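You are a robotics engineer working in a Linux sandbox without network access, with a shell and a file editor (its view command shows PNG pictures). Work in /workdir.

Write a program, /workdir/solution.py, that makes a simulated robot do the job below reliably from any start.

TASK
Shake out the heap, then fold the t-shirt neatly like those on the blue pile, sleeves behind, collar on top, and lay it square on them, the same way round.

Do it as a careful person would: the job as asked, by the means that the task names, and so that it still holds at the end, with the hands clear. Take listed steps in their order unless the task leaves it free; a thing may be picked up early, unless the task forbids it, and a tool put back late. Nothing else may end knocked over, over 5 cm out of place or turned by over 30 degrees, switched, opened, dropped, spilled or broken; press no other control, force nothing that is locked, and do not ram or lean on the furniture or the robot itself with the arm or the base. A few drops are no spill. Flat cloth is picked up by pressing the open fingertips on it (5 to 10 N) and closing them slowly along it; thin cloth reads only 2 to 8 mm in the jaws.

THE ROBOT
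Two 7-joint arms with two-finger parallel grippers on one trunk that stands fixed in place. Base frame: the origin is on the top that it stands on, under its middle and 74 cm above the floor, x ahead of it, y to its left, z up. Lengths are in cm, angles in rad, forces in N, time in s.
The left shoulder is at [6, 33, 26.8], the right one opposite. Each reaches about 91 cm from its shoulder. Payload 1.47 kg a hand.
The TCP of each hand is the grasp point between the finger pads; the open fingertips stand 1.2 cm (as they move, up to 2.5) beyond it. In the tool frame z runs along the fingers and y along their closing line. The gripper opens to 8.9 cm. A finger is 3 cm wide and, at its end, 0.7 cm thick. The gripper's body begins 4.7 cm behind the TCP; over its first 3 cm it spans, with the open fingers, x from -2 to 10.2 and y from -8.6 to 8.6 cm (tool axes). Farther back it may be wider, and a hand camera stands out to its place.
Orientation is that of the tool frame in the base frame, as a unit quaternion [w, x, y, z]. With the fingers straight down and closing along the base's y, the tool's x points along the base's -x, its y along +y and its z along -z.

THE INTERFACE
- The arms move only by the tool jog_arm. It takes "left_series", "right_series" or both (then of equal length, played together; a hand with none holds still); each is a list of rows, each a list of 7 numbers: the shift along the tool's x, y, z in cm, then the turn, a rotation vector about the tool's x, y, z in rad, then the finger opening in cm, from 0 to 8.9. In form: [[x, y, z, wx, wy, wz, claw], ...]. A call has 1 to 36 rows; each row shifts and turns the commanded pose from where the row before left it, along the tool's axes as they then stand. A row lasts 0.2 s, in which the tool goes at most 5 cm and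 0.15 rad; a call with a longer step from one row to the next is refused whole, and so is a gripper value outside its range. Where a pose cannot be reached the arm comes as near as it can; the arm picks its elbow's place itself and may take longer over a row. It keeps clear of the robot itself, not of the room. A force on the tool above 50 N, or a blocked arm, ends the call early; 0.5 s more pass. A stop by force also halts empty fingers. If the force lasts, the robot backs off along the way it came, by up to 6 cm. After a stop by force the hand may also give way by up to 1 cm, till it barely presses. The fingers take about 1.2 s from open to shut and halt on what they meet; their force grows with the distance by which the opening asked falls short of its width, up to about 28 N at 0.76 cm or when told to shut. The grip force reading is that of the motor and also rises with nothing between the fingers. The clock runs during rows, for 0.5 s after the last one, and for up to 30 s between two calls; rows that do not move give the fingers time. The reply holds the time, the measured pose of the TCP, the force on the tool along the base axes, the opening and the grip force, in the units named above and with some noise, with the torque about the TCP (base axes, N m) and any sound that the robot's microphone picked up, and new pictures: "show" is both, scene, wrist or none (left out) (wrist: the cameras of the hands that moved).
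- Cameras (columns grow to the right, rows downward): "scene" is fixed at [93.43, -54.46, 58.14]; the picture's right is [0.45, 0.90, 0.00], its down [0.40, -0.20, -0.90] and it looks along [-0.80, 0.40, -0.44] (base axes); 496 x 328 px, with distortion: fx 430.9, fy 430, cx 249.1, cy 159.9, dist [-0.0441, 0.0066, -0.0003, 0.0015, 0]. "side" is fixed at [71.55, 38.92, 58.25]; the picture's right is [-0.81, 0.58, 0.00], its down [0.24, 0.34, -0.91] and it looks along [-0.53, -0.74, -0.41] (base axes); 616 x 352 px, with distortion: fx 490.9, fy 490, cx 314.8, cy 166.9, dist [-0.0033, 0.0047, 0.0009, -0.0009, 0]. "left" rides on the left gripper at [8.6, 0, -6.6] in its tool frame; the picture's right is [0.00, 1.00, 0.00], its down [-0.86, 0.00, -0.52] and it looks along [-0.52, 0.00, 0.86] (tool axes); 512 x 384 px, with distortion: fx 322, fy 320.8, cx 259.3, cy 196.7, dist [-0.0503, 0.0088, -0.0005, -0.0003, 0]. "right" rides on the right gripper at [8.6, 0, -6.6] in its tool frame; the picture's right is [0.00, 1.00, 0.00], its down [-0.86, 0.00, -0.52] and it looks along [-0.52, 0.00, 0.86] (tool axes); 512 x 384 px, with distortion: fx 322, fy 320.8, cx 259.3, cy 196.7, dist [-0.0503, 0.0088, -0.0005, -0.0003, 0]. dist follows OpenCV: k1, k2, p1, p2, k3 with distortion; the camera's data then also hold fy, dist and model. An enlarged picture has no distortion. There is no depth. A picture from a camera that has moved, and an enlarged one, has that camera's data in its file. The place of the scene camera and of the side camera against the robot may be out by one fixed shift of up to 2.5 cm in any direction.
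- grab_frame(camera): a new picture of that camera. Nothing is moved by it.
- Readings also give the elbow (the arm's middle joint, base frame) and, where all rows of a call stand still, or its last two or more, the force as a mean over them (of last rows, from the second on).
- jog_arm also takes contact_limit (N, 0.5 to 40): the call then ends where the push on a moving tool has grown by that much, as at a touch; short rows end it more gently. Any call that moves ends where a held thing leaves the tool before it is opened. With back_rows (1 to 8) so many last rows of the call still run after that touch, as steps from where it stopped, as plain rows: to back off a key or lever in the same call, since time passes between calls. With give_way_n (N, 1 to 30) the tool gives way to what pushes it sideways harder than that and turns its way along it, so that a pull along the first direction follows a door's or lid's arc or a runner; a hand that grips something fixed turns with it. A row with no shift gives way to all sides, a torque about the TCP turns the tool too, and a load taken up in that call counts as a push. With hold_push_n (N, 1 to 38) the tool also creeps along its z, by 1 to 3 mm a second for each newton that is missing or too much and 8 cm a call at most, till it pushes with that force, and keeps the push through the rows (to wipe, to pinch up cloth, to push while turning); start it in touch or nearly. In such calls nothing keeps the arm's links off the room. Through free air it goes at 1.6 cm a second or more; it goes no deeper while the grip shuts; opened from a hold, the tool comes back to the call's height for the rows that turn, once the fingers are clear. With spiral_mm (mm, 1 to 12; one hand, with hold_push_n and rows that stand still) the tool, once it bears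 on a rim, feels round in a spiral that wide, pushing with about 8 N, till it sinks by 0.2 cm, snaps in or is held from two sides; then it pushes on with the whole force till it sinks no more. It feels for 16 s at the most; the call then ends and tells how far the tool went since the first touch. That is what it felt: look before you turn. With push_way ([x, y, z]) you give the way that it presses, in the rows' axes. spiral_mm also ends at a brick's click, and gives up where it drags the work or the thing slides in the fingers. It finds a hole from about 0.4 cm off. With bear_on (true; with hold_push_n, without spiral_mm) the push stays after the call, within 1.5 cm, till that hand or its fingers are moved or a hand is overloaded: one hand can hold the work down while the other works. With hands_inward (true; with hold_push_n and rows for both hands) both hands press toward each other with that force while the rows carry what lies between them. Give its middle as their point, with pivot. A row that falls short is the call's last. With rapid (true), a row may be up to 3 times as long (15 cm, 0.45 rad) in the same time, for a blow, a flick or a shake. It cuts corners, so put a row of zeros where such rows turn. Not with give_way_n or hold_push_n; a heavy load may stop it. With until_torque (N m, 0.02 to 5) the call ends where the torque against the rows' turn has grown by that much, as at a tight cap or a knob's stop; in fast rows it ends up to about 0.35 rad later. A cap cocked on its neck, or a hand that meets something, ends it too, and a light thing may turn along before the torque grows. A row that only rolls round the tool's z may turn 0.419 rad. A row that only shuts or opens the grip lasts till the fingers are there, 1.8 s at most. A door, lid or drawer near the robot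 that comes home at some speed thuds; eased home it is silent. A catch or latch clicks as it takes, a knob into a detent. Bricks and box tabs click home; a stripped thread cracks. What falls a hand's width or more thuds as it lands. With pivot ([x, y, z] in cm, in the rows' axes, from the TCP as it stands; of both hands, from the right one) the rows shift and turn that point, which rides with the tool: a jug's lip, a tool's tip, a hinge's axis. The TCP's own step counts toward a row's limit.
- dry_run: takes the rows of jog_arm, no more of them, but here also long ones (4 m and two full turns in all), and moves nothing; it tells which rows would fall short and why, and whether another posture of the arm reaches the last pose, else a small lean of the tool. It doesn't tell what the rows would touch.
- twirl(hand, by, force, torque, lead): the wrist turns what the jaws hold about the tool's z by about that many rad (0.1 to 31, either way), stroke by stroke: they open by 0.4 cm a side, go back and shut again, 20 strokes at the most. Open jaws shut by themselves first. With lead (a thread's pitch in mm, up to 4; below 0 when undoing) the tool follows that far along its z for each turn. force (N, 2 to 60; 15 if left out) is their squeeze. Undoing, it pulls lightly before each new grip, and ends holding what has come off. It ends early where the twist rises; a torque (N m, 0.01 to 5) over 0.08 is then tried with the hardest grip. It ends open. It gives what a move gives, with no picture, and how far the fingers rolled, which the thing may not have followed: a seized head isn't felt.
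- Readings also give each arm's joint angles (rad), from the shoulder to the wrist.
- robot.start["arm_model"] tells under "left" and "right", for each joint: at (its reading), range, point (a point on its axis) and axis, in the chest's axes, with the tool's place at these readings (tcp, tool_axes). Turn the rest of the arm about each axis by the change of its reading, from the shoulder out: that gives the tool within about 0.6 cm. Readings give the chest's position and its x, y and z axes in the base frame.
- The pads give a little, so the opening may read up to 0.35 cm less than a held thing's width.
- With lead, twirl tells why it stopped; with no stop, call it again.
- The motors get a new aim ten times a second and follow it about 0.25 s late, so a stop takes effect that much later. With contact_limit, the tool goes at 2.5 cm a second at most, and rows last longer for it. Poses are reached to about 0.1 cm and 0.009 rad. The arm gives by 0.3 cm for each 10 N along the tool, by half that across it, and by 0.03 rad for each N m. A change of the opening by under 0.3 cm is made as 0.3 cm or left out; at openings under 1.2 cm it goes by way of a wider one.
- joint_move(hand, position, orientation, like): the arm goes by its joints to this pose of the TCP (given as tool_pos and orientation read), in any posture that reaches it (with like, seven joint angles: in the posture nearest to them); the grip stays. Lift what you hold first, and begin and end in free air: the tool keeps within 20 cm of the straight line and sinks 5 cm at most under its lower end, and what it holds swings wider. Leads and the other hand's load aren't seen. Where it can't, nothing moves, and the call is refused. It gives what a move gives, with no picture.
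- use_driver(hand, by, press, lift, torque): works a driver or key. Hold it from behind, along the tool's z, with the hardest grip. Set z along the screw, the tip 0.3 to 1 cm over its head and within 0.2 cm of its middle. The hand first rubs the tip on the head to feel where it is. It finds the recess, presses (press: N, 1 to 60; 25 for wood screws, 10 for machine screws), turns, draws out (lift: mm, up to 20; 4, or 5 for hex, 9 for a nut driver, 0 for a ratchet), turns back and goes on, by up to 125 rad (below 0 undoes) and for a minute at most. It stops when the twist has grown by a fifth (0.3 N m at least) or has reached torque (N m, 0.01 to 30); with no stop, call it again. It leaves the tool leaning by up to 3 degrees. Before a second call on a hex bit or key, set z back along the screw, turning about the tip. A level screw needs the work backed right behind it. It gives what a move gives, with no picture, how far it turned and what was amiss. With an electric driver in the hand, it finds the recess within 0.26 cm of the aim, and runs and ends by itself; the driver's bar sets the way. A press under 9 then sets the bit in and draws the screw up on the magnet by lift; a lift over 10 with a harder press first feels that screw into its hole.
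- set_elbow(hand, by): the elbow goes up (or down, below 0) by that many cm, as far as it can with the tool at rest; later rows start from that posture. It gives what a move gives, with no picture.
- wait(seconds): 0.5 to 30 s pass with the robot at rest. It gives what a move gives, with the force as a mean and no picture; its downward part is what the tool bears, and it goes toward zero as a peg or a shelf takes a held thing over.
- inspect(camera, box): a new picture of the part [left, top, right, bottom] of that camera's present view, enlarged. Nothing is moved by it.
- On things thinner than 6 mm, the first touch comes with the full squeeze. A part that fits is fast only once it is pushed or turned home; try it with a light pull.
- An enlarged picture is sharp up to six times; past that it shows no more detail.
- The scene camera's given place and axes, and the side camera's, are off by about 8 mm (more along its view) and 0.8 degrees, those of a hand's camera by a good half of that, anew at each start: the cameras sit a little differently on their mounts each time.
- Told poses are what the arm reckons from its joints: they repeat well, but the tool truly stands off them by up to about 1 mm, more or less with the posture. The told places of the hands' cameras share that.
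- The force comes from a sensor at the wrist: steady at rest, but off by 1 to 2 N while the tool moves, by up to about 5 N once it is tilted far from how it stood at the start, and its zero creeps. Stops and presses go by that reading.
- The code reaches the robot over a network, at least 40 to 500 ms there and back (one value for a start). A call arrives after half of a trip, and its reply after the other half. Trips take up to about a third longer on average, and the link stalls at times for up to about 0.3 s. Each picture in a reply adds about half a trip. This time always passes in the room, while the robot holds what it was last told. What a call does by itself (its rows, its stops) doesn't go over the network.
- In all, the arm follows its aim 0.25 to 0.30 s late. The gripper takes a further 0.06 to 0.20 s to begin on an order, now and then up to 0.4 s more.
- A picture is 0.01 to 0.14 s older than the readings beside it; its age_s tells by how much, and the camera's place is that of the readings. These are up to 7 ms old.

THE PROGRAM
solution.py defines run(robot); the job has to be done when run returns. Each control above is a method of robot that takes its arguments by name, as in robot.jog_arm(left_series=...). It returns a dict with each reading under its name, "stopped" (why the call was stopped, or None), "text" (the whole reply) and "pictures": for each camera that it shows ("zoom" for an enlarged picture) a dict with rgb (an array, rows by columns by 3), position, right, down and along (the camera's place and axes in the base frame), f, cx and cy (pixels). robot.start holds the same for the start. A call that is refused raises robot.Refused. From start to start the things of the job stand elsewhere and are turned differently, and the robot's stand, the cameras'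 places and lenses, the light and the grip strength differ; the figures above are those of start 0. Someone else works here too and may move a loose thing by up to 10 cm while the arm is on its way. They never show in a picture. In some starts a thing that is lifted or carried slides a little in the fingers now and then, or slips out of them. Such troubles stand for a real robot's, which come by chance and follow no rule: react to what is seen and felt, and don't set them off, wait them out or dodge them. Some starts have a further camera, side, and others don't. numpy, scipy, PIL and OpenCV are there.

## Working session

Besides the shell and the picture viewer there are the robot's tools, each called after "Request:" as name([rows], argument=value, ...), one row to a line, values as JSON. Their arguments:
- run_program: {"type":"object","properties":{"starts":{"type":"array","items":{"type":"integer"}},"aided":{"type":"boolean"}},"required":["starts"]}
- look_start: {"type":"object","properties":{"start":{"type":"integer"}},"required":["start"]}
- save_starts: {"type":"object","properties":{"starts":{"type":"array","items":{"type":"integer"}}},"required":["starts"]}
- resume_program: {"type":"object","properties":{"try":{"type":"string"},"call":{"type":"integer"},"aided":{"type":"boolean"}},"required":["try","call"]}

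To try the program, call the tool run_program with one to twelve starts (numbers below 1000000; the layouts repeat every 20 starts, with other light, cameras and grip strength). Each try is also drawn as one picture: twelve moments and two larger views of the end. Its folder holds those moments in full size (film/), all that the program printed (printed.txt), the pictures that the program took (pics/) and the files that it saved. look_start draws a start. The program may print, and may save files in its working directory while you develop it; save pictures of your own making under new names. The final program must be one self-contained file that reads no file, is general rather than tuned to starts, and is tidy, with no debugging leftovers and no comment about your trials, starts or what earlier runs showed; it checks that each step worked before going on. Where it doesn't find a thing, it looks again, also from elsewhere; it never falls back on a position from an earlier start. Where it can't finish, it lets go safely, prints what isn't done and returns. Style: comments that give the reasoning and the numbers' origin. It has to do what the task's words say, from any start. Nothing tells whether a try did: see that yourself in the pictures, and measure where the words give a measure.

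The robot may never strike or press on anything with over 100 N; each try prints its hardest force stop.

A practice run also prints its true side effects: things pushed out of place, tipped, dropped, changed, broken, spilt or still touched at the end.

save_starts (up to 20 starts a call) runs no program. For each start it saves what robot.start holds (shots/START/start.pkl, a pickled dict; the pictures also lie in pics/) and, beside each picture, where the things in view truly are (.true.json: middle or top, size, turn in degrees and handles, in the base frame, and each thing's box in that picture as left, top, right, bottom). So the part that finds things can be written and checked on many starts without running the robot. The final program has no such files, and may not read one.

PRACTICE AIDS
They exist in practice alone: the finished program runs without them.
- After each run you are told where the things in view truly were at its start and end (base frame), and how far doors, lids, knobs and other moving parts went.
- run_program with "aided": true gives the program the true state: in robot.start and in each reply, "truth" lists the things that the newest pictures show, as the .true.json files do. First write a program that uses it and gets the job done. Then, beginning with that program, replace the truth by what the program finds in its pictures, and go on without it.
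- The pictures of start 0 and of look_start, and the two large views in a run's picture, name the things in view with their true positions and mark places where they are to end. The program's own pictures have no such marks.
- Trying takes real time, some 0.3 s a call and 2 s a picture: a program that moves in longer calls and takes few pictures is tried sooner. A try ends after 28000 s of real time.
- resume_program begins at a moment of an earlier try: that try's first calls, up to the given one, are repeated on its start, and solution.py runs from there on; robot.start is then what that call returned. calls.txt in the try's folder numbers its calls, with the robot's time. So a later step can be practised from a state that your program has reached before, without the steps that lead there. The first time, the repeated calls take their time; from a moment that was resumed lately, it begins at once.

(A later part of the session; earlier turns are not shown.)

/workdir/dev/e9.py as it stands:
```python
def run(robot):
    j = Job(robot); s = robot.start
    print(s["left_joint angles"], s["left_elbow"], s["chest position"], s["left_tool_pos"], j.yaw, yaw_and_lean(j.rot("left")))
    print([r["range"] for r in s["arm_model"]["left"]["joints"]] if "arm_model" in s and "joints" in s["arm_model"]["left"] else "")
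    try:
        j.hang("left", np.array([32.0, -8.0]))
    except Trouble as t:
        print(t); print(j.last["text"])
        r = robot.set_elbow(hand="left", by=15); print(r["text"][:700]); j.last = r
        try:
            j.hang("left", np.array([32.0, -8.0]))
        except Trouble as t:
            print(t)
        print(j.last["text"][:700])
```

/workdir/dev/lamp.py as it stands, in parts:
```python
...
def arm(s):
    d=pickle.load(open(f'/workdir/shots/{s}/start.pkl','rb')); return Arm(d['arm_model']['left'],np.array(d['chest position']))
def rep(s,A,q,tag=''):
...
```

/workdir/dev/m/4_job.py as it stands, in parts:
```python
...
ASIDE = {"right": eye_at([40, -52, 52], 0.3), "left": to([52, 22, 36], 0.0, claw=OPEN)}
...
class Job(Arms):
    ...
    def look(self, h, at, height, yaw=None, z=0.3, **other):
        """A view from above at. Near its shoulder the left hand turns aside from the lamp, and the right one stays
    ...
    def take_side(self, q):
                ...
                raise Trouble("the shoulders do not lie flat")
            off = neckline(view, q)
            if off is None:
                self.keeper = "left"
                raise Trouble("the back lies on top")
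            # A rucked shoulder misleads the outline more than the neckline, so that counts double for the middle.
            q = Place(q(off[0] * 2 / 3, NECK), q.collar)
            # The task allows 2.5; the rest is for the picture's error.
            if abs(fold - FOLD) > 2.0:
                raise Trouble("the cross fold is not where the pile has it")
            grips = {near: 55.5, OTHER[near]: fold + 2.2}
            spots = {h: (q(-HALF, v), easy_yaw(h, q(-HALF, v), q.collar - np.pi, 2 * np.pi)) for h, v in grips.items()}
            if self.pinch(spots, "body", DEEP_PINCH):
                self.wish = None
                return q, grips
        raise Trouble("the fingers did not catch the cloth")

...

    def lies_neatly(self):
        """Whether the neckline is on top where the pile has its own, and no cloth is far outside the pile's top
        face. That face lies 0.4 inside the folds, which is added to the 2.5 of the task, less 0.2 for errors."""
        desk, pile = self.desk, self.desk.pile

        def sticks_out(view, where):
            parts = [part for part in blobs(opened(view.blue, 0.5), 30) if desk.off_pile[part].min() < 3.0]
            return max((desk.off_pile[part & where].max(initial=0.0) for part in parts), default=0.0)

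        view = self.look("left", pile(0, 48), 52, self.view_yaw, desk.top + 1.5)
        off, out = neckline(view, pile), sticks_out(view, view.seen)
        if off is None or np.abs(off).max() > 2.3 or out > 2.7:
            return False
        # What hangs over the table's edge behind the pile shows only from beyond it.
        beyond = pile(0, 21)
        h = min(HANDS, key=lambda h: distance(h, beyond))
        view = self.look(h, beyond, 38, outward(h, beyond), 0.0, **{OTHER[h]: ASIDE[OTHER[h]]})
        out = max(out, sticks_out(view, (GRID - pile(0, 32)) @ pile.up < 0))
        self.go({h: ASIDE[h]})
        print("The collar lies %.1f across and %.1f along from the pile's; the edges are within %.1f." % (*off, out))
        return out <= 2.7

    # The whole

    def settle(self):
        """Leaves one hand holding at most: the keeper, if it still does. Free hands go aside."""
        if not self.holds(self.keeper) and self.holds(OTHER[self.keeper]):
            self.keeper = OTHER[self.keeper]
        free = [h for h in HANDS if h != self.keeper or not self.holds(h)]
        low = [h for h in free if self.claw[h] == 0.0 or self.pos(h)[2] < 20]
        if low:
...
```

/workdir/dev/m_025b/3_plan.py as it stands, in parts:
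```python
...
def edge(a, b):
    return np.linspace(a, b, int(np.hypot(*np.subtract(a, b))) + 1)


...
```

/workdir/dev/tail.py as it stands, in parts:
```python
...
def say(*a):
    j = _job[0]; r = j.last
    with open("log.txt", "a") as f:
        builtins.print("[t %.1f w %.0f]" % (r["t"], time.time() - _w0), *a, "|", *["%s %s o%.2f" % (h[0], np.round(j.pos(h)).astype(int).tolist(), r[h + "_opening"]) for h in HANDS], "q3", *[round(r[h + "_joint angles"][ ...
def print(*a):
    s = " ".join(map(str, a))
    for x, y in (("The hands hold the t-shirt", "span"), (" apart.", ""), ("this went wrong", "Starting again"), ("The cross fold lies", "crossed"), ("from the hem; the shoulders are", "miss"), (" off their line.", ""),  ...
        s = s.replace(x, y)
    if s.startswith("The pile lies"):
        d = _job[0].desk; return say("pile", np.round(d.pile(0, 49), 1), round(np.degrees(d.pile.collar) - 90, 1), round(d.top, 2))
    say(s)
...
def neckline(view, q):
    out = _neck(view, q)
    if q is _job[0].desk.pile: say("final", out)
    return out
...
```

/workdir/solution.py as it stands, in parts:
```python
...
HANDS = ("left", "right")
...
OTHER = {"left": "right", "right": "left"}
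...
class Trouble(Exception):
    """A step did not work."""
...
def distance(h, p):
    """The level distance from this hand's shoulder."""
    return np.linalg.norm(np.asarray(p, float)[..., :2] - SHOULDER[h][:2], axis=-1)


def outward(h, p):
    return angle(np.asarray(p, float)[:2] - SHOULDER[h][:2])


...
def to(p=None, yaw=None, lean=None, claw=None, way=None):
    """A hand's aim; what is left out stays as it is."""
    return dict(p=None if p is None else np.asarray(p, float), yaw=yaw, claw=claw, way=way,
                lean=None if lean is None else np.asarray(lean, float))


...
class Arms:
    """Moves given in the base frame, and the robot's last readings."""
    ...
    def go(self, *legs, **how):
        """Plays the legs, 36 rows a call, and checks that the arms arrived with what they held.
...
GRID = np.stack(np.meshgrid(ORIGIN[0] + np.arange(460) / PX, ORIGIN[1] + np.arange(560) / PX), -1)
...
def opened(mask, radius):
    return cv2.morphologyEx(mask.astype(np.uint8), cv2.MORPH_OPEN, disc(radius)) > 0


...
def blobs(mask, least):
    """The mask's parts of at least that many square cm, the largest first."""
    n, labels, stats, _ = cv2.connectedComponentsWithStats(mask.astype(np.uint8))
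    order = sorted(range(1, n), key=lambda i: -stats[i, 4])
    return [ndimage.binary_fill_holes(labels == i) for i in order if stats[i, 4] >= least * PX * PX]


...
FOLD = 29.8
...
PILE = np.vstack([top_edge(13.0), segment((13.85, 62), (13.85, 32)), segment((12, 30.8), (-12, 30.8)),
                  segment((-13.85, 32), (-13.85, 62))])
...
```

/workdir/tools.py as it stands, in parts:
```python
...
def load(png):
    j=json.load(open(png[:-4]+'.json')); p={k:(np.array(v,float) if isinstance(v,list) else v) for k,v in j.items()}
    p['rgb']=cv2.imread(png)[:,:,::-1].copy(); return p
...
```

View /workdir/v/o.jpg

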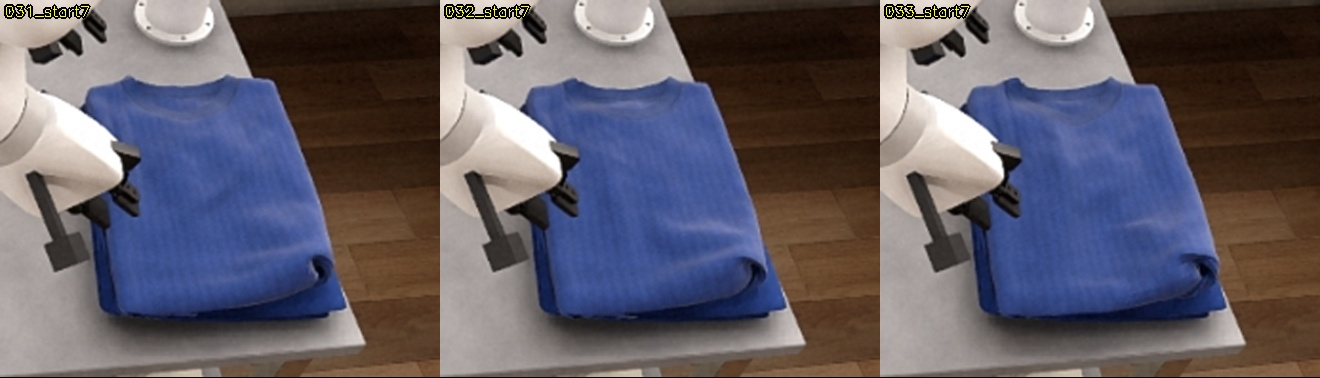

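```bash
cd /workdir/dev; python3 - <<'E'
p='m/4_job.py'; s=open(p).read()
def rep(a,b):
    global s
    assert s.count(a)==1,a; s=s.replace(a,b)
a=s.index('    def lies_neatly('); b=s.index('    # The whole')
s=s[:a]+'''    def lies_neatly(self):
        """Whether the neckline is on top where the pile has its own, and no cloth is far outside the pile's top
        face. That face lies 0.5 inside the folds, which is added to the 2.5 of the task, less 0.3 for errors."""
        desk, pile = self.desk, self.desk.pile
        past_end = (pile(0, PILE[:, 1].min()) - GRID) @ pile.up

        def sticks_out(view, how_far):
            parts = [part for part in blobs(opened(view.blue, 0.5), 30) if desk.off_pile[part].min() < 3.0]
            return max((how_far[part].max() for part in parts), default=0.0)

        view = self.look("left", pile(0, 48), 52, self.view_yaw, desk.top + 1.5)
        off, out = neckline(view, pile), sticks_out(view, desk.off_pile * (past_end < 0))
        if off is None or np.abs(off).max() > 2.3 or out > 2.7:
            return False
        # At the cross fold the cloth may stand 5 high or hang over the table's edge. Seen from right above the
        # limit, its height makes no difference.
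        limit = pile(0, PILE[:, 1].min() - 2.7)
        h = min(HANDS, key=lambda h: distance(h, limit))
        view = self.look(h, limit, 42, outward(h, limit), desk.top, **{OTHER[h]: ASIDE[OTHER[h]]})
        out = max(out, sticks_out(view, past_end))
        self.go({h: ASIDE[h]})
        print("The collar lies %.1f across and %.1f along from the pile's; the edges are within %.1f." % (*off, out))
        return out <= 2.7

'''+s[b:]
rep('if abs(fold - FOLD) > 2.0:','if abs(fold - FOLD) > 2.2:')
open(p,'w').write(s)
E
cat > inj.py <<'E'

CAP = 640
import pickle
KEYS = %s
_case = [None]; _n = {}
def once(k, n=1):
    _n[k] = _n.get(k, 0) + 1; return _n[k] <= n
_run2 = run
def run(robot):
    p = np.array(robot.start["left_tool_pos"] + robot.start["right_tool_pos"])
    _case[0] = min(KEYS, key=lambda k: np.linalg.norm(p - KEYS[k])); _run2(robot)
_pn2 = Job.pinch
def _pn3(self, spots, part, *a, **k):
    if _case[0] in HEM and part == "hem" and len(spots) == 2 and once("hem", 2):
        say("INJECT hem"); return False
    return _pn2(self, spots, part, *a, **k)
Job.pinch = _pn3
_ts = Job.take_side
def _ts2(self, q):
    if _case[0] in CROSS and once("cross"):
        self.look("left", q(-4, 51), 52, self.view_yaw, 0.5); raise Trouble("INJECT cross")
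    return _ts(self, q)
Job.take_side = _ts2
_ln = Job.lies_neatly
def _ln2(self):
    out = _ln(self)
    return False if _case[0] in FINAL and once("final", 2) else out
Job.lies_neatly = _ln2
_sh = Arms.shake
def _sh2(self, hands, **k):
    _sh(self, hands, **k); _n["shake"] = _n.get("shake", 0) + 1
    n, who = SLIP.get(_case[0], (0, ()))
    if n == _n["shake"]:
        self.go({**{h: to(claw=4.0) for h in who}, "n": 8}); self.go({**{h: to(claw=0.0) for h in who}, "n": 5}); raise Trouble("INJECT slip")
Arms.shake = _sh2
HEM, CROSS, FINAL, SLIP = (17,), (12, 9), (19,), {6: (3, ("left",)), 1: (5, HANDS)}
E
python3 - <<'E'
import pickle
K={}
for s in range(20):
    d=pickle.load(open(f'/workdir/shots/{s}/start.pkl','rb')); K[s]=list(d['left_tool_pos'])+list(d['right_tool_pos'])
t=open('/workdir/dev/inj.py').read().replace('%s',repr(K),1); open('/workdir/dev/inj.py','w').write(t)
import numpy as np; A=np.array(list(K.values())); D=np.linalg.norm(A[:,None]-A,axis=-1)+99*np.eye(20); print(D.min())
E
./mk tail.py inj.py; python3 -c "import ast;ast.parse(open('../solution.py').read())"; ALL=1 python3 mock2.py 17 14 7 | grep -E "neatly|^[0-9D]"
```

```text
2.4610363670616517
17
   70 14 attempt/lies_neatly/look/call ik 0.0 0 pan 123 gap 43 pole 25 dq 0.11 j7 1.6 [51 -3 42] [ 36 -53  42]
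   71 11 attempt/lies_neatly/look/call ik 0.0 0.0 pan 19 gap 37 pole 26 dq 0.14 j7 1.5 [52 22 36] [ 65 -14  32]
   72 11 attempt/lies_neatly/call ik 0 0.0 pan 118 gap 40 pole 33 dq 0.12 j7 0.8 [52 22 36] [ 36 -53  42]
Done: the t-shirt lies folded on the pile.
14
   70 14 attempt/lies_neatly/look/call ik 0.0 0 pan 127 gap 44 pole 26 dq 0.11 j7 1.7 [57 -2 42] [ 36 -53  42]
   71 12 attempt/lies_neatly/look/call ik 0.0 0.0 pan 19 gap 38 pole 27 dq 0.16 j7 1.6 [52 22 36] [ 71 -13  32]
   72 13 attempt/lies_neatly/call ik 0 0.0 pan 118 gap 40 pole 33 dq 0.14 j7 0.8 [52 22 36] [ 36 -53  42]
Done: the t-shirt lies folded on the pile.
7
   70 12 attempt/lies_neatly/look/call ik 0.0 0 pan 20 gap 64 pole 30 dq 0.12 j7 1.8 [40 23 42] [ 36 -53  42]
   71 12 attempt/lies_neatly/look/call ik 0.0 0.0 pan 19 gap 65 pole 30 dq 0.18 j7 1.7 [57 26 32] [ 36 -53  42]
   72 5 attempt/lies_neatly/call ik 0.0 0 pan 121 gap 66 pole 34 dq 0.18 j7 0.2 [52 22 36] [ 36 -53  42]
Done: the t-shirt lies folded on the pile.
```

Request:
run_program(starts=[17,12,9,19,6,1], aided=true)

```text
start 17: the program ran to its end; ended at 641 s after 193 calls; force stops 0; side effects: cook tee is still touched; picture: runs/034_start17/film.png
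truly, at the start (base frame, cm): blue t-shirt middle [25.1, -27.6, 4.4], its own corners (two of the hem, then the upper outer ends) [[33.7, -31.6, 0.5], [23.2, -28.7, 0.2], [38.5, -20.4, 1.2], [28.1, -36.3, 0.1]], the middle of its top edge [17.1, -19.3, 0.4], 12% lying open; folded blue t-shirt middle [53.1, 0.7, 2.9], turned 49.0 degrees; folded blue t-shirt middle [51.4, 1.1, 0.9], turned 46.0 degrees
truly, at the end (base frame, cm): blue t-shirt middle [46.6, -11.5, 4.0], its own corners (two of the hem, then the upper outer ends) [[50.2, 24.9, 10.1], [25.9, -10.5, 0.2], [59.0, -25.6, 1.7], [32.8, -15.8, 0.1]], the middle of its top edge [56.5, -19.3, 4.1], 32% lying open; folded blue t-shirt middle [54.0, 0.9, 2.9], turned 53.0 degrees; folded blue t-shirt middle [51.9, 1.0, 0.9], turned 50.0 degrees

start 12: the program ran to its end; ended at 645 s after 184 calls; force stops 0; side effects: cook tee is still touched; picture: runs/034_start12/film.png
truly, at the start (base frame, cm): blue t-shirt middle [46.7, -12.5, 4.4], its own corners (two of the hem, then the upper outer ends) [[56.1, -12.7, 0.5], [45.4, -14.3, 0.2], [56.0, -0.6, 1.2], [52.9, -19.2, 0.1]], the middle of its top edge [36.0, -8.2, 0.4], 12% lying open; folded blue t-shirt middle [45.0, 27.0, 2.9], turned 87.0 degrees; folded blue t-shirt middle [43.4, 27.1, 0.9], turned 84.0 degrees
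truly, at the end (base frame, cm): blue t-shirt middle [48.5, -20.4, 3.9], its own corners (two of the hem, then the upper outer ends) [[50.7, -23.1, 2.2], [58.4, -34.4, 25.7], [43.2, -14.6, 2.2], [41.0, -8.1, 0.4]], the middle of its top edge [28.4, -19.4, 0.4], 23% lying open; folded blue t-shirt middle [45.0, 27.0, 2.9], turned 87.0 degrees; folded blue t-shirt middle [43.4, 27.1, 0.9], turned 84.0 degrees

start 9: the program ran to its end; ended at 502 s after 160 calls; force stops 0; side effects: none; picture: runs/034_start9/film.png
truly, at the start (base frame, cm): blue t-shirt middle [34.1, -31.6, 4.4], its own corners (two of the hem, then the upper outer ends) [[42.2, -36.5, 0.5], [32.1, -32.5, 0.2], [48.2, -26.1, 1.2], [36.0, -40.5, 0.1]], the middle of its top edge [27.1, -22.3, 0.4], 12% lying open; folded blue t-shirt middle [55.9, -2.3, 2.9], turned 47.0 degrees; folded blue t-shirt middle [54.3, -1.6, 0.9], turned 45.0 degrees
truly, at the end (base frame, cm): blue t-shirt middle [45.6, -17.2, 3.7], its own corners (two of the hem, then the upper outer ends) [[45.9, -18.9, 1.8], [31.2, 1.5, 0.2], [40.7, -22.4, 0.1], [45.1, -35.7, 0.7]], the middle of its top edge [53.1, -29.1, 4.1], 21% lying open; folded blue t-shirt middle [55.9, -2.2, 2.9], turned 47.0 degrees; folded blue t-shirt middle [54.3, -1.6, 0.9], turned 45.0 degrees

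start 19: the program ran to its end; ended at 601 s after 175 calls; force stops 0; side effects: none; picture: runs/034_start19/film.png
truly, at the start (base frame, cm): blue t-shirt middle [36.5, -9.2, 4.4], its own corners (two of the hem, then the upper outer ends) [[45.7, -7.3, 0.5], [35.6, -11.2, 0.2], [43.1, 4.5, 1.2], [43.9, -14.4, 0.1]], the middle of its top edge [25.1, -7.1, 0.4], 12% lying open; folded blue t-shirt middle [42.2, 28.8, 2.9], turned 91.0 degrees; folded blue t-shirt middle [40.5, 28.3, 0.9], turned 89.0 degrees
truly, at the end (base frame, cm): blue t-shirt middle [34.7, -14.1, 5.2], its own corners (two of the hem, then the upper outer ends) [[36.3, -12.2, 0.7], [31.5, -12.3, 0.1], [39.2, -18.1, 0.1], [29.5, -13.1, 15.4]], the middle of its top edge [37.4, -15.7, 7.8], 14% lying open; folded blue t-shirt middle [42.2, 28.8, 2.9], turned 91.0 degrees; folded blue t-shirt middle [40.5, 28.3, 0.9], turned 89.0 degrees

start 6: the program ran to its end; ended at 424 s after 113 calls; force stops 0; side effects: none; picture: runs/034_start6/film.png
truly, at the start (base frame, cm): blue t-shirt middle [38.6, -10.3, 4.4], its own corners (two of the hem, then the upper outer ends) [[48.0, -9.0, 0.5], [37.7, -12.3, 0.2], [46.1, 2.9, 1.2], [45.8, -16.0, 0.1]], the middle of its top edge [27.4, -7.6, 0.4], 12% lying open; folded blue t-shirt middle [42.3, 28.5, 2.9], turned 90.0 degrees; folded blue t-shirt middle [40.6, 28.2, 0.9], turned 87.0 degrees
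truly, at the end (base frame, cm): blue t-shirt middle [44.4, 28.7, 5.2], its own corners (two of the hem, then the upper outer ends) [[32.0, 31.0, 4.1], [30.2, 34.5, 4.1], [41.5, 28.3, 4.0], [39.1, 32.6, 5.5]], the middle of its top edge [27.0, 30.0, 4.1], 26% lying open; folded blue t-shirt middle [42.3, 28.5, 2.9], turned 90.0 degrees; folded blue t-shirt middle [40.6, 28.2, 0.9], turned 87.0 degrees

start 1: the program ran to its end; ended at 642 s after 169 calls; force stops 0; side effects: cook tee is still touched; picture: runs/034_start1/film.png
truly, at the start (base frame, cm): blue t-shirt middle [46.9, -10.2, 4.4], its own corners (two of the hem, then the upper outer ends) [[56.3, -9.4, 0.5], [45.8, -12.1, 0.2], [55.1, 2.6, 1.2], [53.7, -16.3, 0.1]], the middle of its top edge [35.8, -6.8, 0.4], 12% lying open; folded blue t-shirt middle [42.9, 27.2, 2.9], turned 89.0 degrees; folded blue t-shirt middle [41.2, 27.0, 0.9], turned 86.0 degrees
truly, at the end (base frame, cm): blue t-shirt middle [47.0, -14.1, 3.7], its own corners (two of the hem, then the upper outer ends) [[53.0, -27.3, 3.2], [24.9, -25.2, 0.2], [47.6, 2.5, 1.6], [46.4, -6.4, 3.2]], the middle of its top edge [56.3, -13.6, 9.9], 30% lying open; folded blue t-shirt middle [43.0, 27.3, 2.9], turned 88.0 degrees; folded blue t-shirt middle [41.3, 27.2, 0.9], turned 86.0 degrees
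```

```bash
cd /workdir; ./lg 034 17 12 9 19 6 1
```

```text
== 17
19 pile [53. 0.8] 48.1 3.88;38 pinched sleeve l 0.61;66 pinched hem r 0.57;81 span 76.2;108 pinched sleeve r 0.46;120 span 62.8;146 INJECT hem;148 INJECT hem;148 At 149 s Starting again: the fingers did not catch the hem. | l [52,22,36] o8.89 r [29,-12,40] o8.89 q3 -0.6 -0.1;182 pinched hem l 0.46;213 pinched body r 0.34;226 span 71.6;250 At 250 s Starting again: no corner came to lie | l [27,-7,36] o8.89 r [51,-58,18] o0.23 q3 0.0 -1.7;285 pinched hem l 0.34;299 span 76.2;332 pinched sleeve l 0.34;344 span 60.7;362 At 362 s Starting again: the hem does not lie straight and as long as the t-shirt is wide. | l [47,11,32] o0.30 r [28,-11,40] o8.89 q3 -0.4 0.0;393 pinched hem r 0.49;426 pinched body l 0.27;438 span 67.2;469 pinched hem l 0.61;477 span 44.5;509 pinched body l 3.99;516 pinched body l 0.11;530 pinched body r 3.99;540 pinched body r 3.99;540 At 540 s Starting again: the fingers did not catch the fold's line. | l [43,10,7] o0.11 r [44,-30,14] o3.99 q3 0.1 -1.3;545 At 545 s Starting again: the cloth slipped out of the fingers. | l [43,10,7] o0.08 r [36,-53,42] o8.89 q3 0.1 -0.7;574 pinched sleeve l 0.42;603 pinched hem r 0.65;616 span 69.9;641 CRASH cap | l [49,21,18] o0.23 r [27,-8,3] o4.48 q3 -0.9 0.1;
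== 12
19 pile [44.5 27. ] 86.5 3.89;40 pinched sleeve l 0.60;68 pinched hem r 0.44;81 span 71.3;108 pinched sleeve r 0.56;120 span 65.1;157 pinched hem l 0.32 r 0.36;165 span 45.8;196 pinched body r 0.36;212 pinched body l 0.28;245 At 246 s Starting again: INJECT cross. | l [34,-6,42] o8.88 r [36,-53,42] o8.88 q3 0.1 -0.7;273 pinched sleeve r 0.36;304 pinched hem l 0.88;315 span 65.1;347 pinched sleeve l 0.32;356 span 52.3;359 At 360 s Starting again: the hands do not hold the two ends of the hem. | l [34,7,67] o0.32 r [33,-45,68] o0.32 q3 -0.5 -0.3;396 pinched body l 0.64;408 span 63.2;445 pinched hem l 0.64;452 span 44.0;482 pinched body r 4.00;492 pinched body r 4.00;492 At 492 s Starting again: the fingers did not catch the fold's line. | l [70,7,5] o0.40 r [43,-34,14] o4.00 q3 -0.6 0.8;545 pinched body r 0.60;566 At 566 s Starting again: the left arm fell short of its aim. | l [38,-3,36] o8.88 r [60,-34,28] o0.44 q3 -0.4 1.8;587 At 587 s Starting again: the left arm fell short of its aim. | l [38,-3,36] o8.88 r [60,-34,28] o0.40 q3 -0.5 1.7;607 At 607 s Starting again: the left arm fell short of its aim. | l [38,-2,36] o8.88 r [60,-34,28] o0.40 q3 -0.4 1.7;627 At 627 s Starting again: the left arm fell short of its aim. | l [38,-2,36] o8.88 r [60,-34,28] o0.36 q3 -0.3 1.7;645 CRASH cap | l [52,22,36] o8.88 r [60,-34,28] o0.36 q3 -0.7 1.6;
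== 9
17 pile [55.1 -2.7] 47.5 3.94;33 pinched sleeve l 0.60;64 pinched hem r 0.60;79 span 75.3;107 pinched sleeve r 0.36;119 span 65.3;153 pinched hem l 0.39 r 0.39;160 span 42.1;190 pinched body r 0.33;206 pinched body l 0.36;239 At 240 s Starting again: INJECT cross. | l [30,-17,42] o8.85 r [36,-53,42] o8.88 q3 0.0 -0.7;267 pinched sleeve r 0.39;303 pinched hem l 0.45;314 span 63.3;345 pinched sleeve l 0.60;357 span 62.8;375 At 376 s Starting again: the cloth did not land where it was laid. | l [49,6,32] o0.45 r [31,-13,40] o8.85 q3 -0.9 0.4;410 pinched hem r 0.48;425 span 76.3;452 pinched sleeve r 0.36;464 span 63.6;481 At 482 s Starting again: the cloth did not land where it was laid. | l [48,5,32] o0.27 r [31,-14,41] o8.88 q3 -1.5 -0.0;487 At 487 s Starting again: the left arm fell short of its aim. | l [41,-6,42] o0.27 r [36,-53,42] o8.88 q3 -1.6 -0.7;489 At 490 s Starting again: the left arm fell short of its aim. | l [41,-6,42] o0.27 r [36,-53,42] o8.88 q3 -1.6 -0.7;491 At 491 s Starting again: the left arm fell short of its aim. | l [41,-6,42] o0.27 r [36,-53,42] o8.88 q3 -1.6 -0.7;493 At 493 s Starting again: the left arm fell short of its aim. | l [41,-6,42] o0.27 r [36,-53,42] o8.88 q3 -1.6 -0.7;494 At 495 s Starting again: the left arm fell short of its aim. | l [41,-6,42] o0.27 r [36,-53,42] o8.88 q3 -1.6 -0.7;496 At 497 s Starting again: the left arm fell short of its aim. | l [41,-6,42] o0.27 r [36,-53,42] o8.88 q3 -1.6 -0.7;498 At 498 s Starting again: the left arm fell short of its aim. | l [41,-6,43] o0.27 r [36,-53,42] o8.88 q3 -1.6 -0.7;500 The hands open where they are: the left arm fell short of its aim.;500 Not done: the t-shirt is not folded and piled.;
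== 19
18 pile [41.2 29. ] 90.7 3.87;32 pinched sleeve l 0.64;60 pinched hem r 0.48;75 span 75.9;105 pinched sleeve r 0.48;117 span 65.8;159 pinched hem l 0.36 r 0.36;166 span 45.1;197 pinched body r 0.28;212 pinched body l 0.28;244 crossed 30.7 miss 0.82;244 At 244 s Starting again: the shoulders do not lie flat. | l [34,-8,42] o8.85 r [36,-53,42] o8.88 q3 0.6 -0.7;269 pinched sleeve r 0.39;300 pinched hem l 0.67;309 span 53.1;349 pinched sleeve l 0.39;358 span 55.0;361 At 362 s Starting again: the hands do not hold the two ends of the hem. | l [33,7,67] o0.36 r [33,-48,68] o0.39 q3 -0.6 -0.2;395 pinched body l 0.39;407 span 60.6;442 pinched hem l 0.36;453 span 54.1;455 At 456 s Starting again: the hands do not hold the two ends of the hem. | l [33,7,67] o0.36 r [33,-47,68] o0.36 q3 -0.2 0.2;477 At 478 s Starting again: the left arm fell short of its aim. | l [39,-1,36] o8.85 r [60,-34,34] o0.36 q3 0.1 1.5;495 At 496 s Starting again: the left arm fell short of its aim. | l [39,-1,36] o8.85 r [60,-34,34] o0.36 q3 0.1 1.5;513 At 514 s Starting again: the left arm fell short of its aim. | l [39,-1,36] o8.85 r [60,-34,34] o0.36 q3 0.2 1.4;531 At 532 s Starting again: the left arm fell short of its aim. | l [39,0,36] o8.85 r [60,-34,34] o0.36 q3 0.2 1.4;549 At 550 s Starting again: the left arm fell short of its aim. | l [39,0,36] o8.85 r [60,-34,34] o0.36 q3 0.3 1.4;569 At 569 s Starting again: the left arm fell short of its aim. | l [39,0,36] o8.85 r [60,-34,34] o0.36 q3 0.3 1.3;587 At 587 s Starting again: the left arm fell short of its aim. | l [39,0,36] o8.85 r [60,-34,34] o0.36 q3 0.3 1.3;601 Not done: the t-shirt is not folded and piled.;
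== 6
21 pile [42. 28.2] 88.9 3.87;38 pinched sleeve l 0.68;72 pinched hem r 0.48;87 span 75.8;117 pinched sleeve r 0.52;129 span 64.1;138 At 138 s Starting again: INJECT slip. | l [33,13,68] o0.00 r [33,-51,68] o0.48 q3 -0.6 -0.5;180 pinched hem l 0.68;194 span 69.9;233 pinched sleeve l 0.48;247 span 69.5;285 pinched hem l 0.40 r 0.44;293 span 43.4;321 pinched body l 0.36;335 pinched body r 0.32;370 crossed 31.1 miss 0.49;390 pinched body r 0.76 l 0.64;416 final [0.5 0. ];423 collar 0.5 across and 0.0 along out 0.1.;423 Done: the t-shirt lies folded on the pile.;
== 1
22 pile [42.7 28.1] 87.5 3.93;41 pinched sleeve l 0.47;73 pinched hem r 0.52;89 span 76.9;119 pinched sleeve r 0.31;131 span 63.7;176 pinched hem l 0.39 r 0.36;184 span 44.1;212 pinched body l 0.39;230 pinched body r 0.31;245 At 246 s Starting again: INJECT slip. | l [29,12,54] o0.00 r [29,-32,54] o0.00 q3 0.0 -0.5;289 pinched sleeve l 0.36;326 pinched hem r 0.44;337 At 337 s Starting again: the cloth slipped out of the fingers. | l [33,12,68] o0.00 r [33,-50,68] o0.36 q3 -0.5 -0.4;372 pinched body l 0.47;384 span 62.5;422 pinched hem l 0.47;429 span 38.5;461 pinched body l 4.00;472 pinched body l 4.00;472 At 472 s Starting again: the fingers did not catch the fold's line. | l [41,11,14] o4.00 r [68,-29,5] o0.16 q3 0.2 0.5;508 pinched body l 0.31;543 pinched hem r 0.65;555 span 66.6;579 At 579 s Starting again: no corner came to lie | l [31,-9,36] o8.84 r [53,-37,18] o0.57 q3 -0.1 0.2;619 pinched body l 0.68;628 span 45.1;642 CRASH cap | l [56,-12,11] o0.47 r [54,-29,18] o0.52 q3 0.0 0.9;
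```

```bash
cd /workdir; cat > tl2.py <<'E'
import sys,re,ast,numpy as np
run=sys.argv[1]; N=['H0','H1','S0','S1','N']
for s in sys.argv[2:]:
    print('==',s); C=None; out=[]
    for l in open(f'runs/{run}_start{s}/log.txt'):
        m=re.match(r'\[t ([\d.]+) w \d+\] (.*?) \| l (\[.*?\]) o(\S+) r (\[.*?\]) o(\S+) q3 (\S+) (\S+)',l)
        if not m: continue
        t,x=float(m[1]),m[2]; P={'l':np.array(ast.literal_eval(m[3])),'r':np.array(ast.literal_eval(m[5]))}; O={'l':float(m[4]),'r':float(m[6])}
        near=lambda p:' '.join('%s%.0f'%(N[i],d) for d,i in sorted((np.linalg.norm(c-p),i) for i,c in enumerate(C))[:2] if d<16) or '-'
        if x.startswith('T '):
            g=re.match(r'T (\w) (\[\[.*?\]\]) (\[.*?\])',x); C=np.array(ast.literal_eval(g[2])+[ast.literal_eval(g[3])])
            held=[f'{h}:{near(P[h])}' for h in 'lr' if O[h]<1.5]
            if held: out.append('(%s)'%' '.join(held))
        elif x.startswith('pinched'):
            w=x.split(); out.append('\n  %.0f %s '%(t,w[1])+' '.join(f'{h} {o} @{P[h][:2].tolist()} {near(np.r_[P[h][:2],1])}' for h,o in zip(w[2::2],w[3::2])))
        elif x.startswith('span'): out.append(x)
        elif 'again' in x: out.append('\n  !! %.0f '%t+x.split(': ')[1][:40])
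    print(*out)
E
python3 tl2.py 034 17 12 9 19 6 1 | awk '!/fell short/ || n++<1'
```

```text
== 17

  38 sleeve l 0.61 @[36, -20] S03 H012 (l:S03) 
  66 hem r 0.57 @[37, -14] H03 span 76.2 (l:S03) 
  108 sleeve r 0.46 @[28, -17] S11 H114 span 62.8 (l:S03) 
  !! 149 the fingers did not catch the hem. 
  182 hem l 0.46 @[27, 10] H13 (l:H14) 
  213 body r 0.34 @[29, -14] S110 S012 span 71.6 (r:-) 
  !! 250 no corner came to lie (r:-) 
  285 hem l 0.34 @[38, -9] H13 span 76.2 (r:-) 
  333 sleeve l 0.34 @[27, -21] H01 S011 span 60.7 (l:H02) 
  !! 362 the hem does not lie straight and as lon (l:H02) 
  394 hem r 0.49 @[41, -24] N4 S18 (r:N8) 
  426 body l 0.27 @[41, -13] H13 H05 span 67.2 (r:N8) 
  469 hem l 0.61 @[35, -24] S12 S012 span 44.5 
  510 body l 3.99 @[43, 10] - 
  517 body l 0.11 @[43, 10] - 
  531 body r 3.99 @[44, -31] S05 S110 
  540 body r 3.99 @[44, -30] S06 S110 
  !! 540 the fingers did not catch the fold's lin 
  !! 545 the cloth slipped out of the fingers. 
  575 sleeve l 0.42 @[33, 9] H05 (l:H08) 
  604 hem r 0.65 @[40, -24] N4 S08 span 69.9 (l:H09)
== 12

  40 sleeve l 0.60 @[54, 0] S02 H013 (l:S03) 
  68 hem r 0.44 @[33, -8] H02 S115 span 71.3 (l:S03) 
  109 sleeve r 0.56 @[32, -20] S12 H112 span 65.1 (l:S03) 
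  157 hem l 0.32 @[39, 7] H15 r 0.36 @[41, -33] H04 span 45.8 
  196 body r 0.36 @[44, -35] H06 
  213 body l 0.28 @[44, 6] H110 N15 
  !! 246 INJECT cross. 
  273 sleeve r 0.36 @[39, -28] S13 H015 (r:S13) 
  304 hem l 0.88 @[34, -22] H13 S05 span 65.1 (r:S14) 
  347 sleeve l 0.32 @[28, -17] H02 span 52.3 
  !! 360 the hands do not hold the two ends of th (r:S13) 
  397 body l 0.64 @[25, -9] S015 span 63.2 (r:S14) 
  445 hem l 0.64 @[32, -7] H02 N8 span 44.0 
  482 body r 4.00 @[43, -34] - 
  492 body r 4.00 @[43, -34] - 
  !! 492 the fingers did not catch the fold's lin (l:H04 N8) (l:H04 N8) (l:H05 N8) 
  546 body r 0.60 @[40, -12] H12 S111 
  !! 566 the left arm fell short of its aim. 
== 9

  33 sleeve l 0.60 @[46, -25] S02 H012 (l:S03) 
  65 hem r 0.60 @[31, -16] H02 span 75.3 (l:S03) 
  107 sleeve r 0.36 @[28, -19] S12 H116 span 65.3 (l:S03) 
  153 hem l 0.39 @[31, 6] H14 r 0.39 @[35, -32] H03 span 42.1 
  190 body r 0.33 @[46, -25] S112 
  206 body l 0.36 @[41, 15] H112 
  !! 240 INJECT cross. 
  268 sleeve r 0.39 @[30, -37] S110 H015 (r:S111) 
  303 hem l 0.45 @[37, -21] S02 H17 span 63.3 (r:S112) 
  346 sleeve l 0.60 @[21, -9] H11 span 62.8 (l:H15) 
  !! 376 the cloth did not land where it was laid (l:H16) 
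  411 hem r 0.48 @[43, -31] S13 N8 span 76.3 (l:H16) 
  453 sleeve r 0.36 @[29, -24] N6 span 63.6 (l:H17) 
  !! 482 the cloth did not land where it was laid 
== 19

  33 sleeve l 0.64 @[40, 4] S03 H013 (l:S04) 
  61 hem r 0.48 @[35, -7] H02 H115 span 75.9 (l:S04) 
  105 sleeve r 0.48 @[27, -19] S11 H116 span 65.8 (l:S03) 
  160 hem l 0.36 @[35, 8] H14 r 0.36 @[34, -33] H03 span 45.1 
  197 body r 0.28 @[42, -30] H011 S116 
  213 body l 0.28 @[42, 10] H19 
  !! 244 the shoulders do not lie flat. 
  269 sleeve r 0.39 @[35, -24] S15 H08 (r:S15) 
  300 hem l 0.67 @[33, -18] H17 H012 span 53.1 (r:S13) 
  349 sleeve l 0.39 @[23, -11] H04 span 55.0 
  !! 362 the hands do not hold the two ends of th (r:S15) 
  396 body l 0.39 @[27, -16] H110 S011 span 60.6 (r:S14) 
  443 hem l 0.36 @[29, -1] H01 span 54.1 
  !! 456 the hands do not hold the two ends of th 
== 6

  38 sleeve l 0.68 @[44, 2] S02 H012 (l:S03) 
  72 hem r 0.48 @[33, -7] H02 span 75.8 (l:S02) 
  117 sleeve r 0.52 @[28, -16] S12 H115 span 64.1 
  !! 138 INJECT slip. (r:S12) 
  181 hem l 0.68 @[34, -19] H16 span 69.9 (r:S12) 
  234 sleeve l 0.48 @[26, -5] S02 H011 span 69.5 (l:S03) 
  286 hem l 0.40 @[35, 2] H15 r 0.44 @[39, -37] H04 S116 span 43.4 
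  322 body l 0.36 @[42, 10] H111 
  335 body r 0.32 @[42, -30] H012 
  390 body r 0.76 @[33, -10] S113 H014 l 0.64 @[55, -12] -
== 1

  41 sleeve l 0.47 @[53, 3] S02 H013 (l:S03) 
  73 hem r 0.52 @[30, -13] H03 span 76.9 (l:S03) 
  119 sleeve r 0.31 @[29, -20] S12 H114 span 63.7 (l:S03) 
  176 hem l 0.39 @[37, 7] H15 r 0.36 @[37, -32] H05 span 44.1 
  213 body l 0.39 @[42, 10] H18 
  230 body r 0.31 @[42, -30] H010 
  !! 246 INJECT slip. 
  290 sleeve l 0.36 @[25, 13] S06 H111 (l:S011) 
  326 hem r 0.44 @[44, -10] S14 H07 
  !! 337 the cloth slipped out of the fingers. (r:-) 
  372 body l 0.47 @[39, -15] S02 H19 span 62.5 (r:-) 
  422 hem l 0.47 @[31, -19] S115 span 38.5 
  462 body l 4.00 @[41, 11] N11 H114 
  472 body l 4.00 @[41, 11] N11 H114 
  !! 472 the fingers did not catch the fold's lin (r:-) 
  508 body l 0.31 @[42, -25] S03 H18 (l:S04) 
  543 hem r 0.65 @[31, -27] H012 H116 span 66.6 (r:H015) 
  !! 579 no corner came to lie (r:H014) 
  619 body l 0.68 @[49, -18] N3 H16 span 45.1
```

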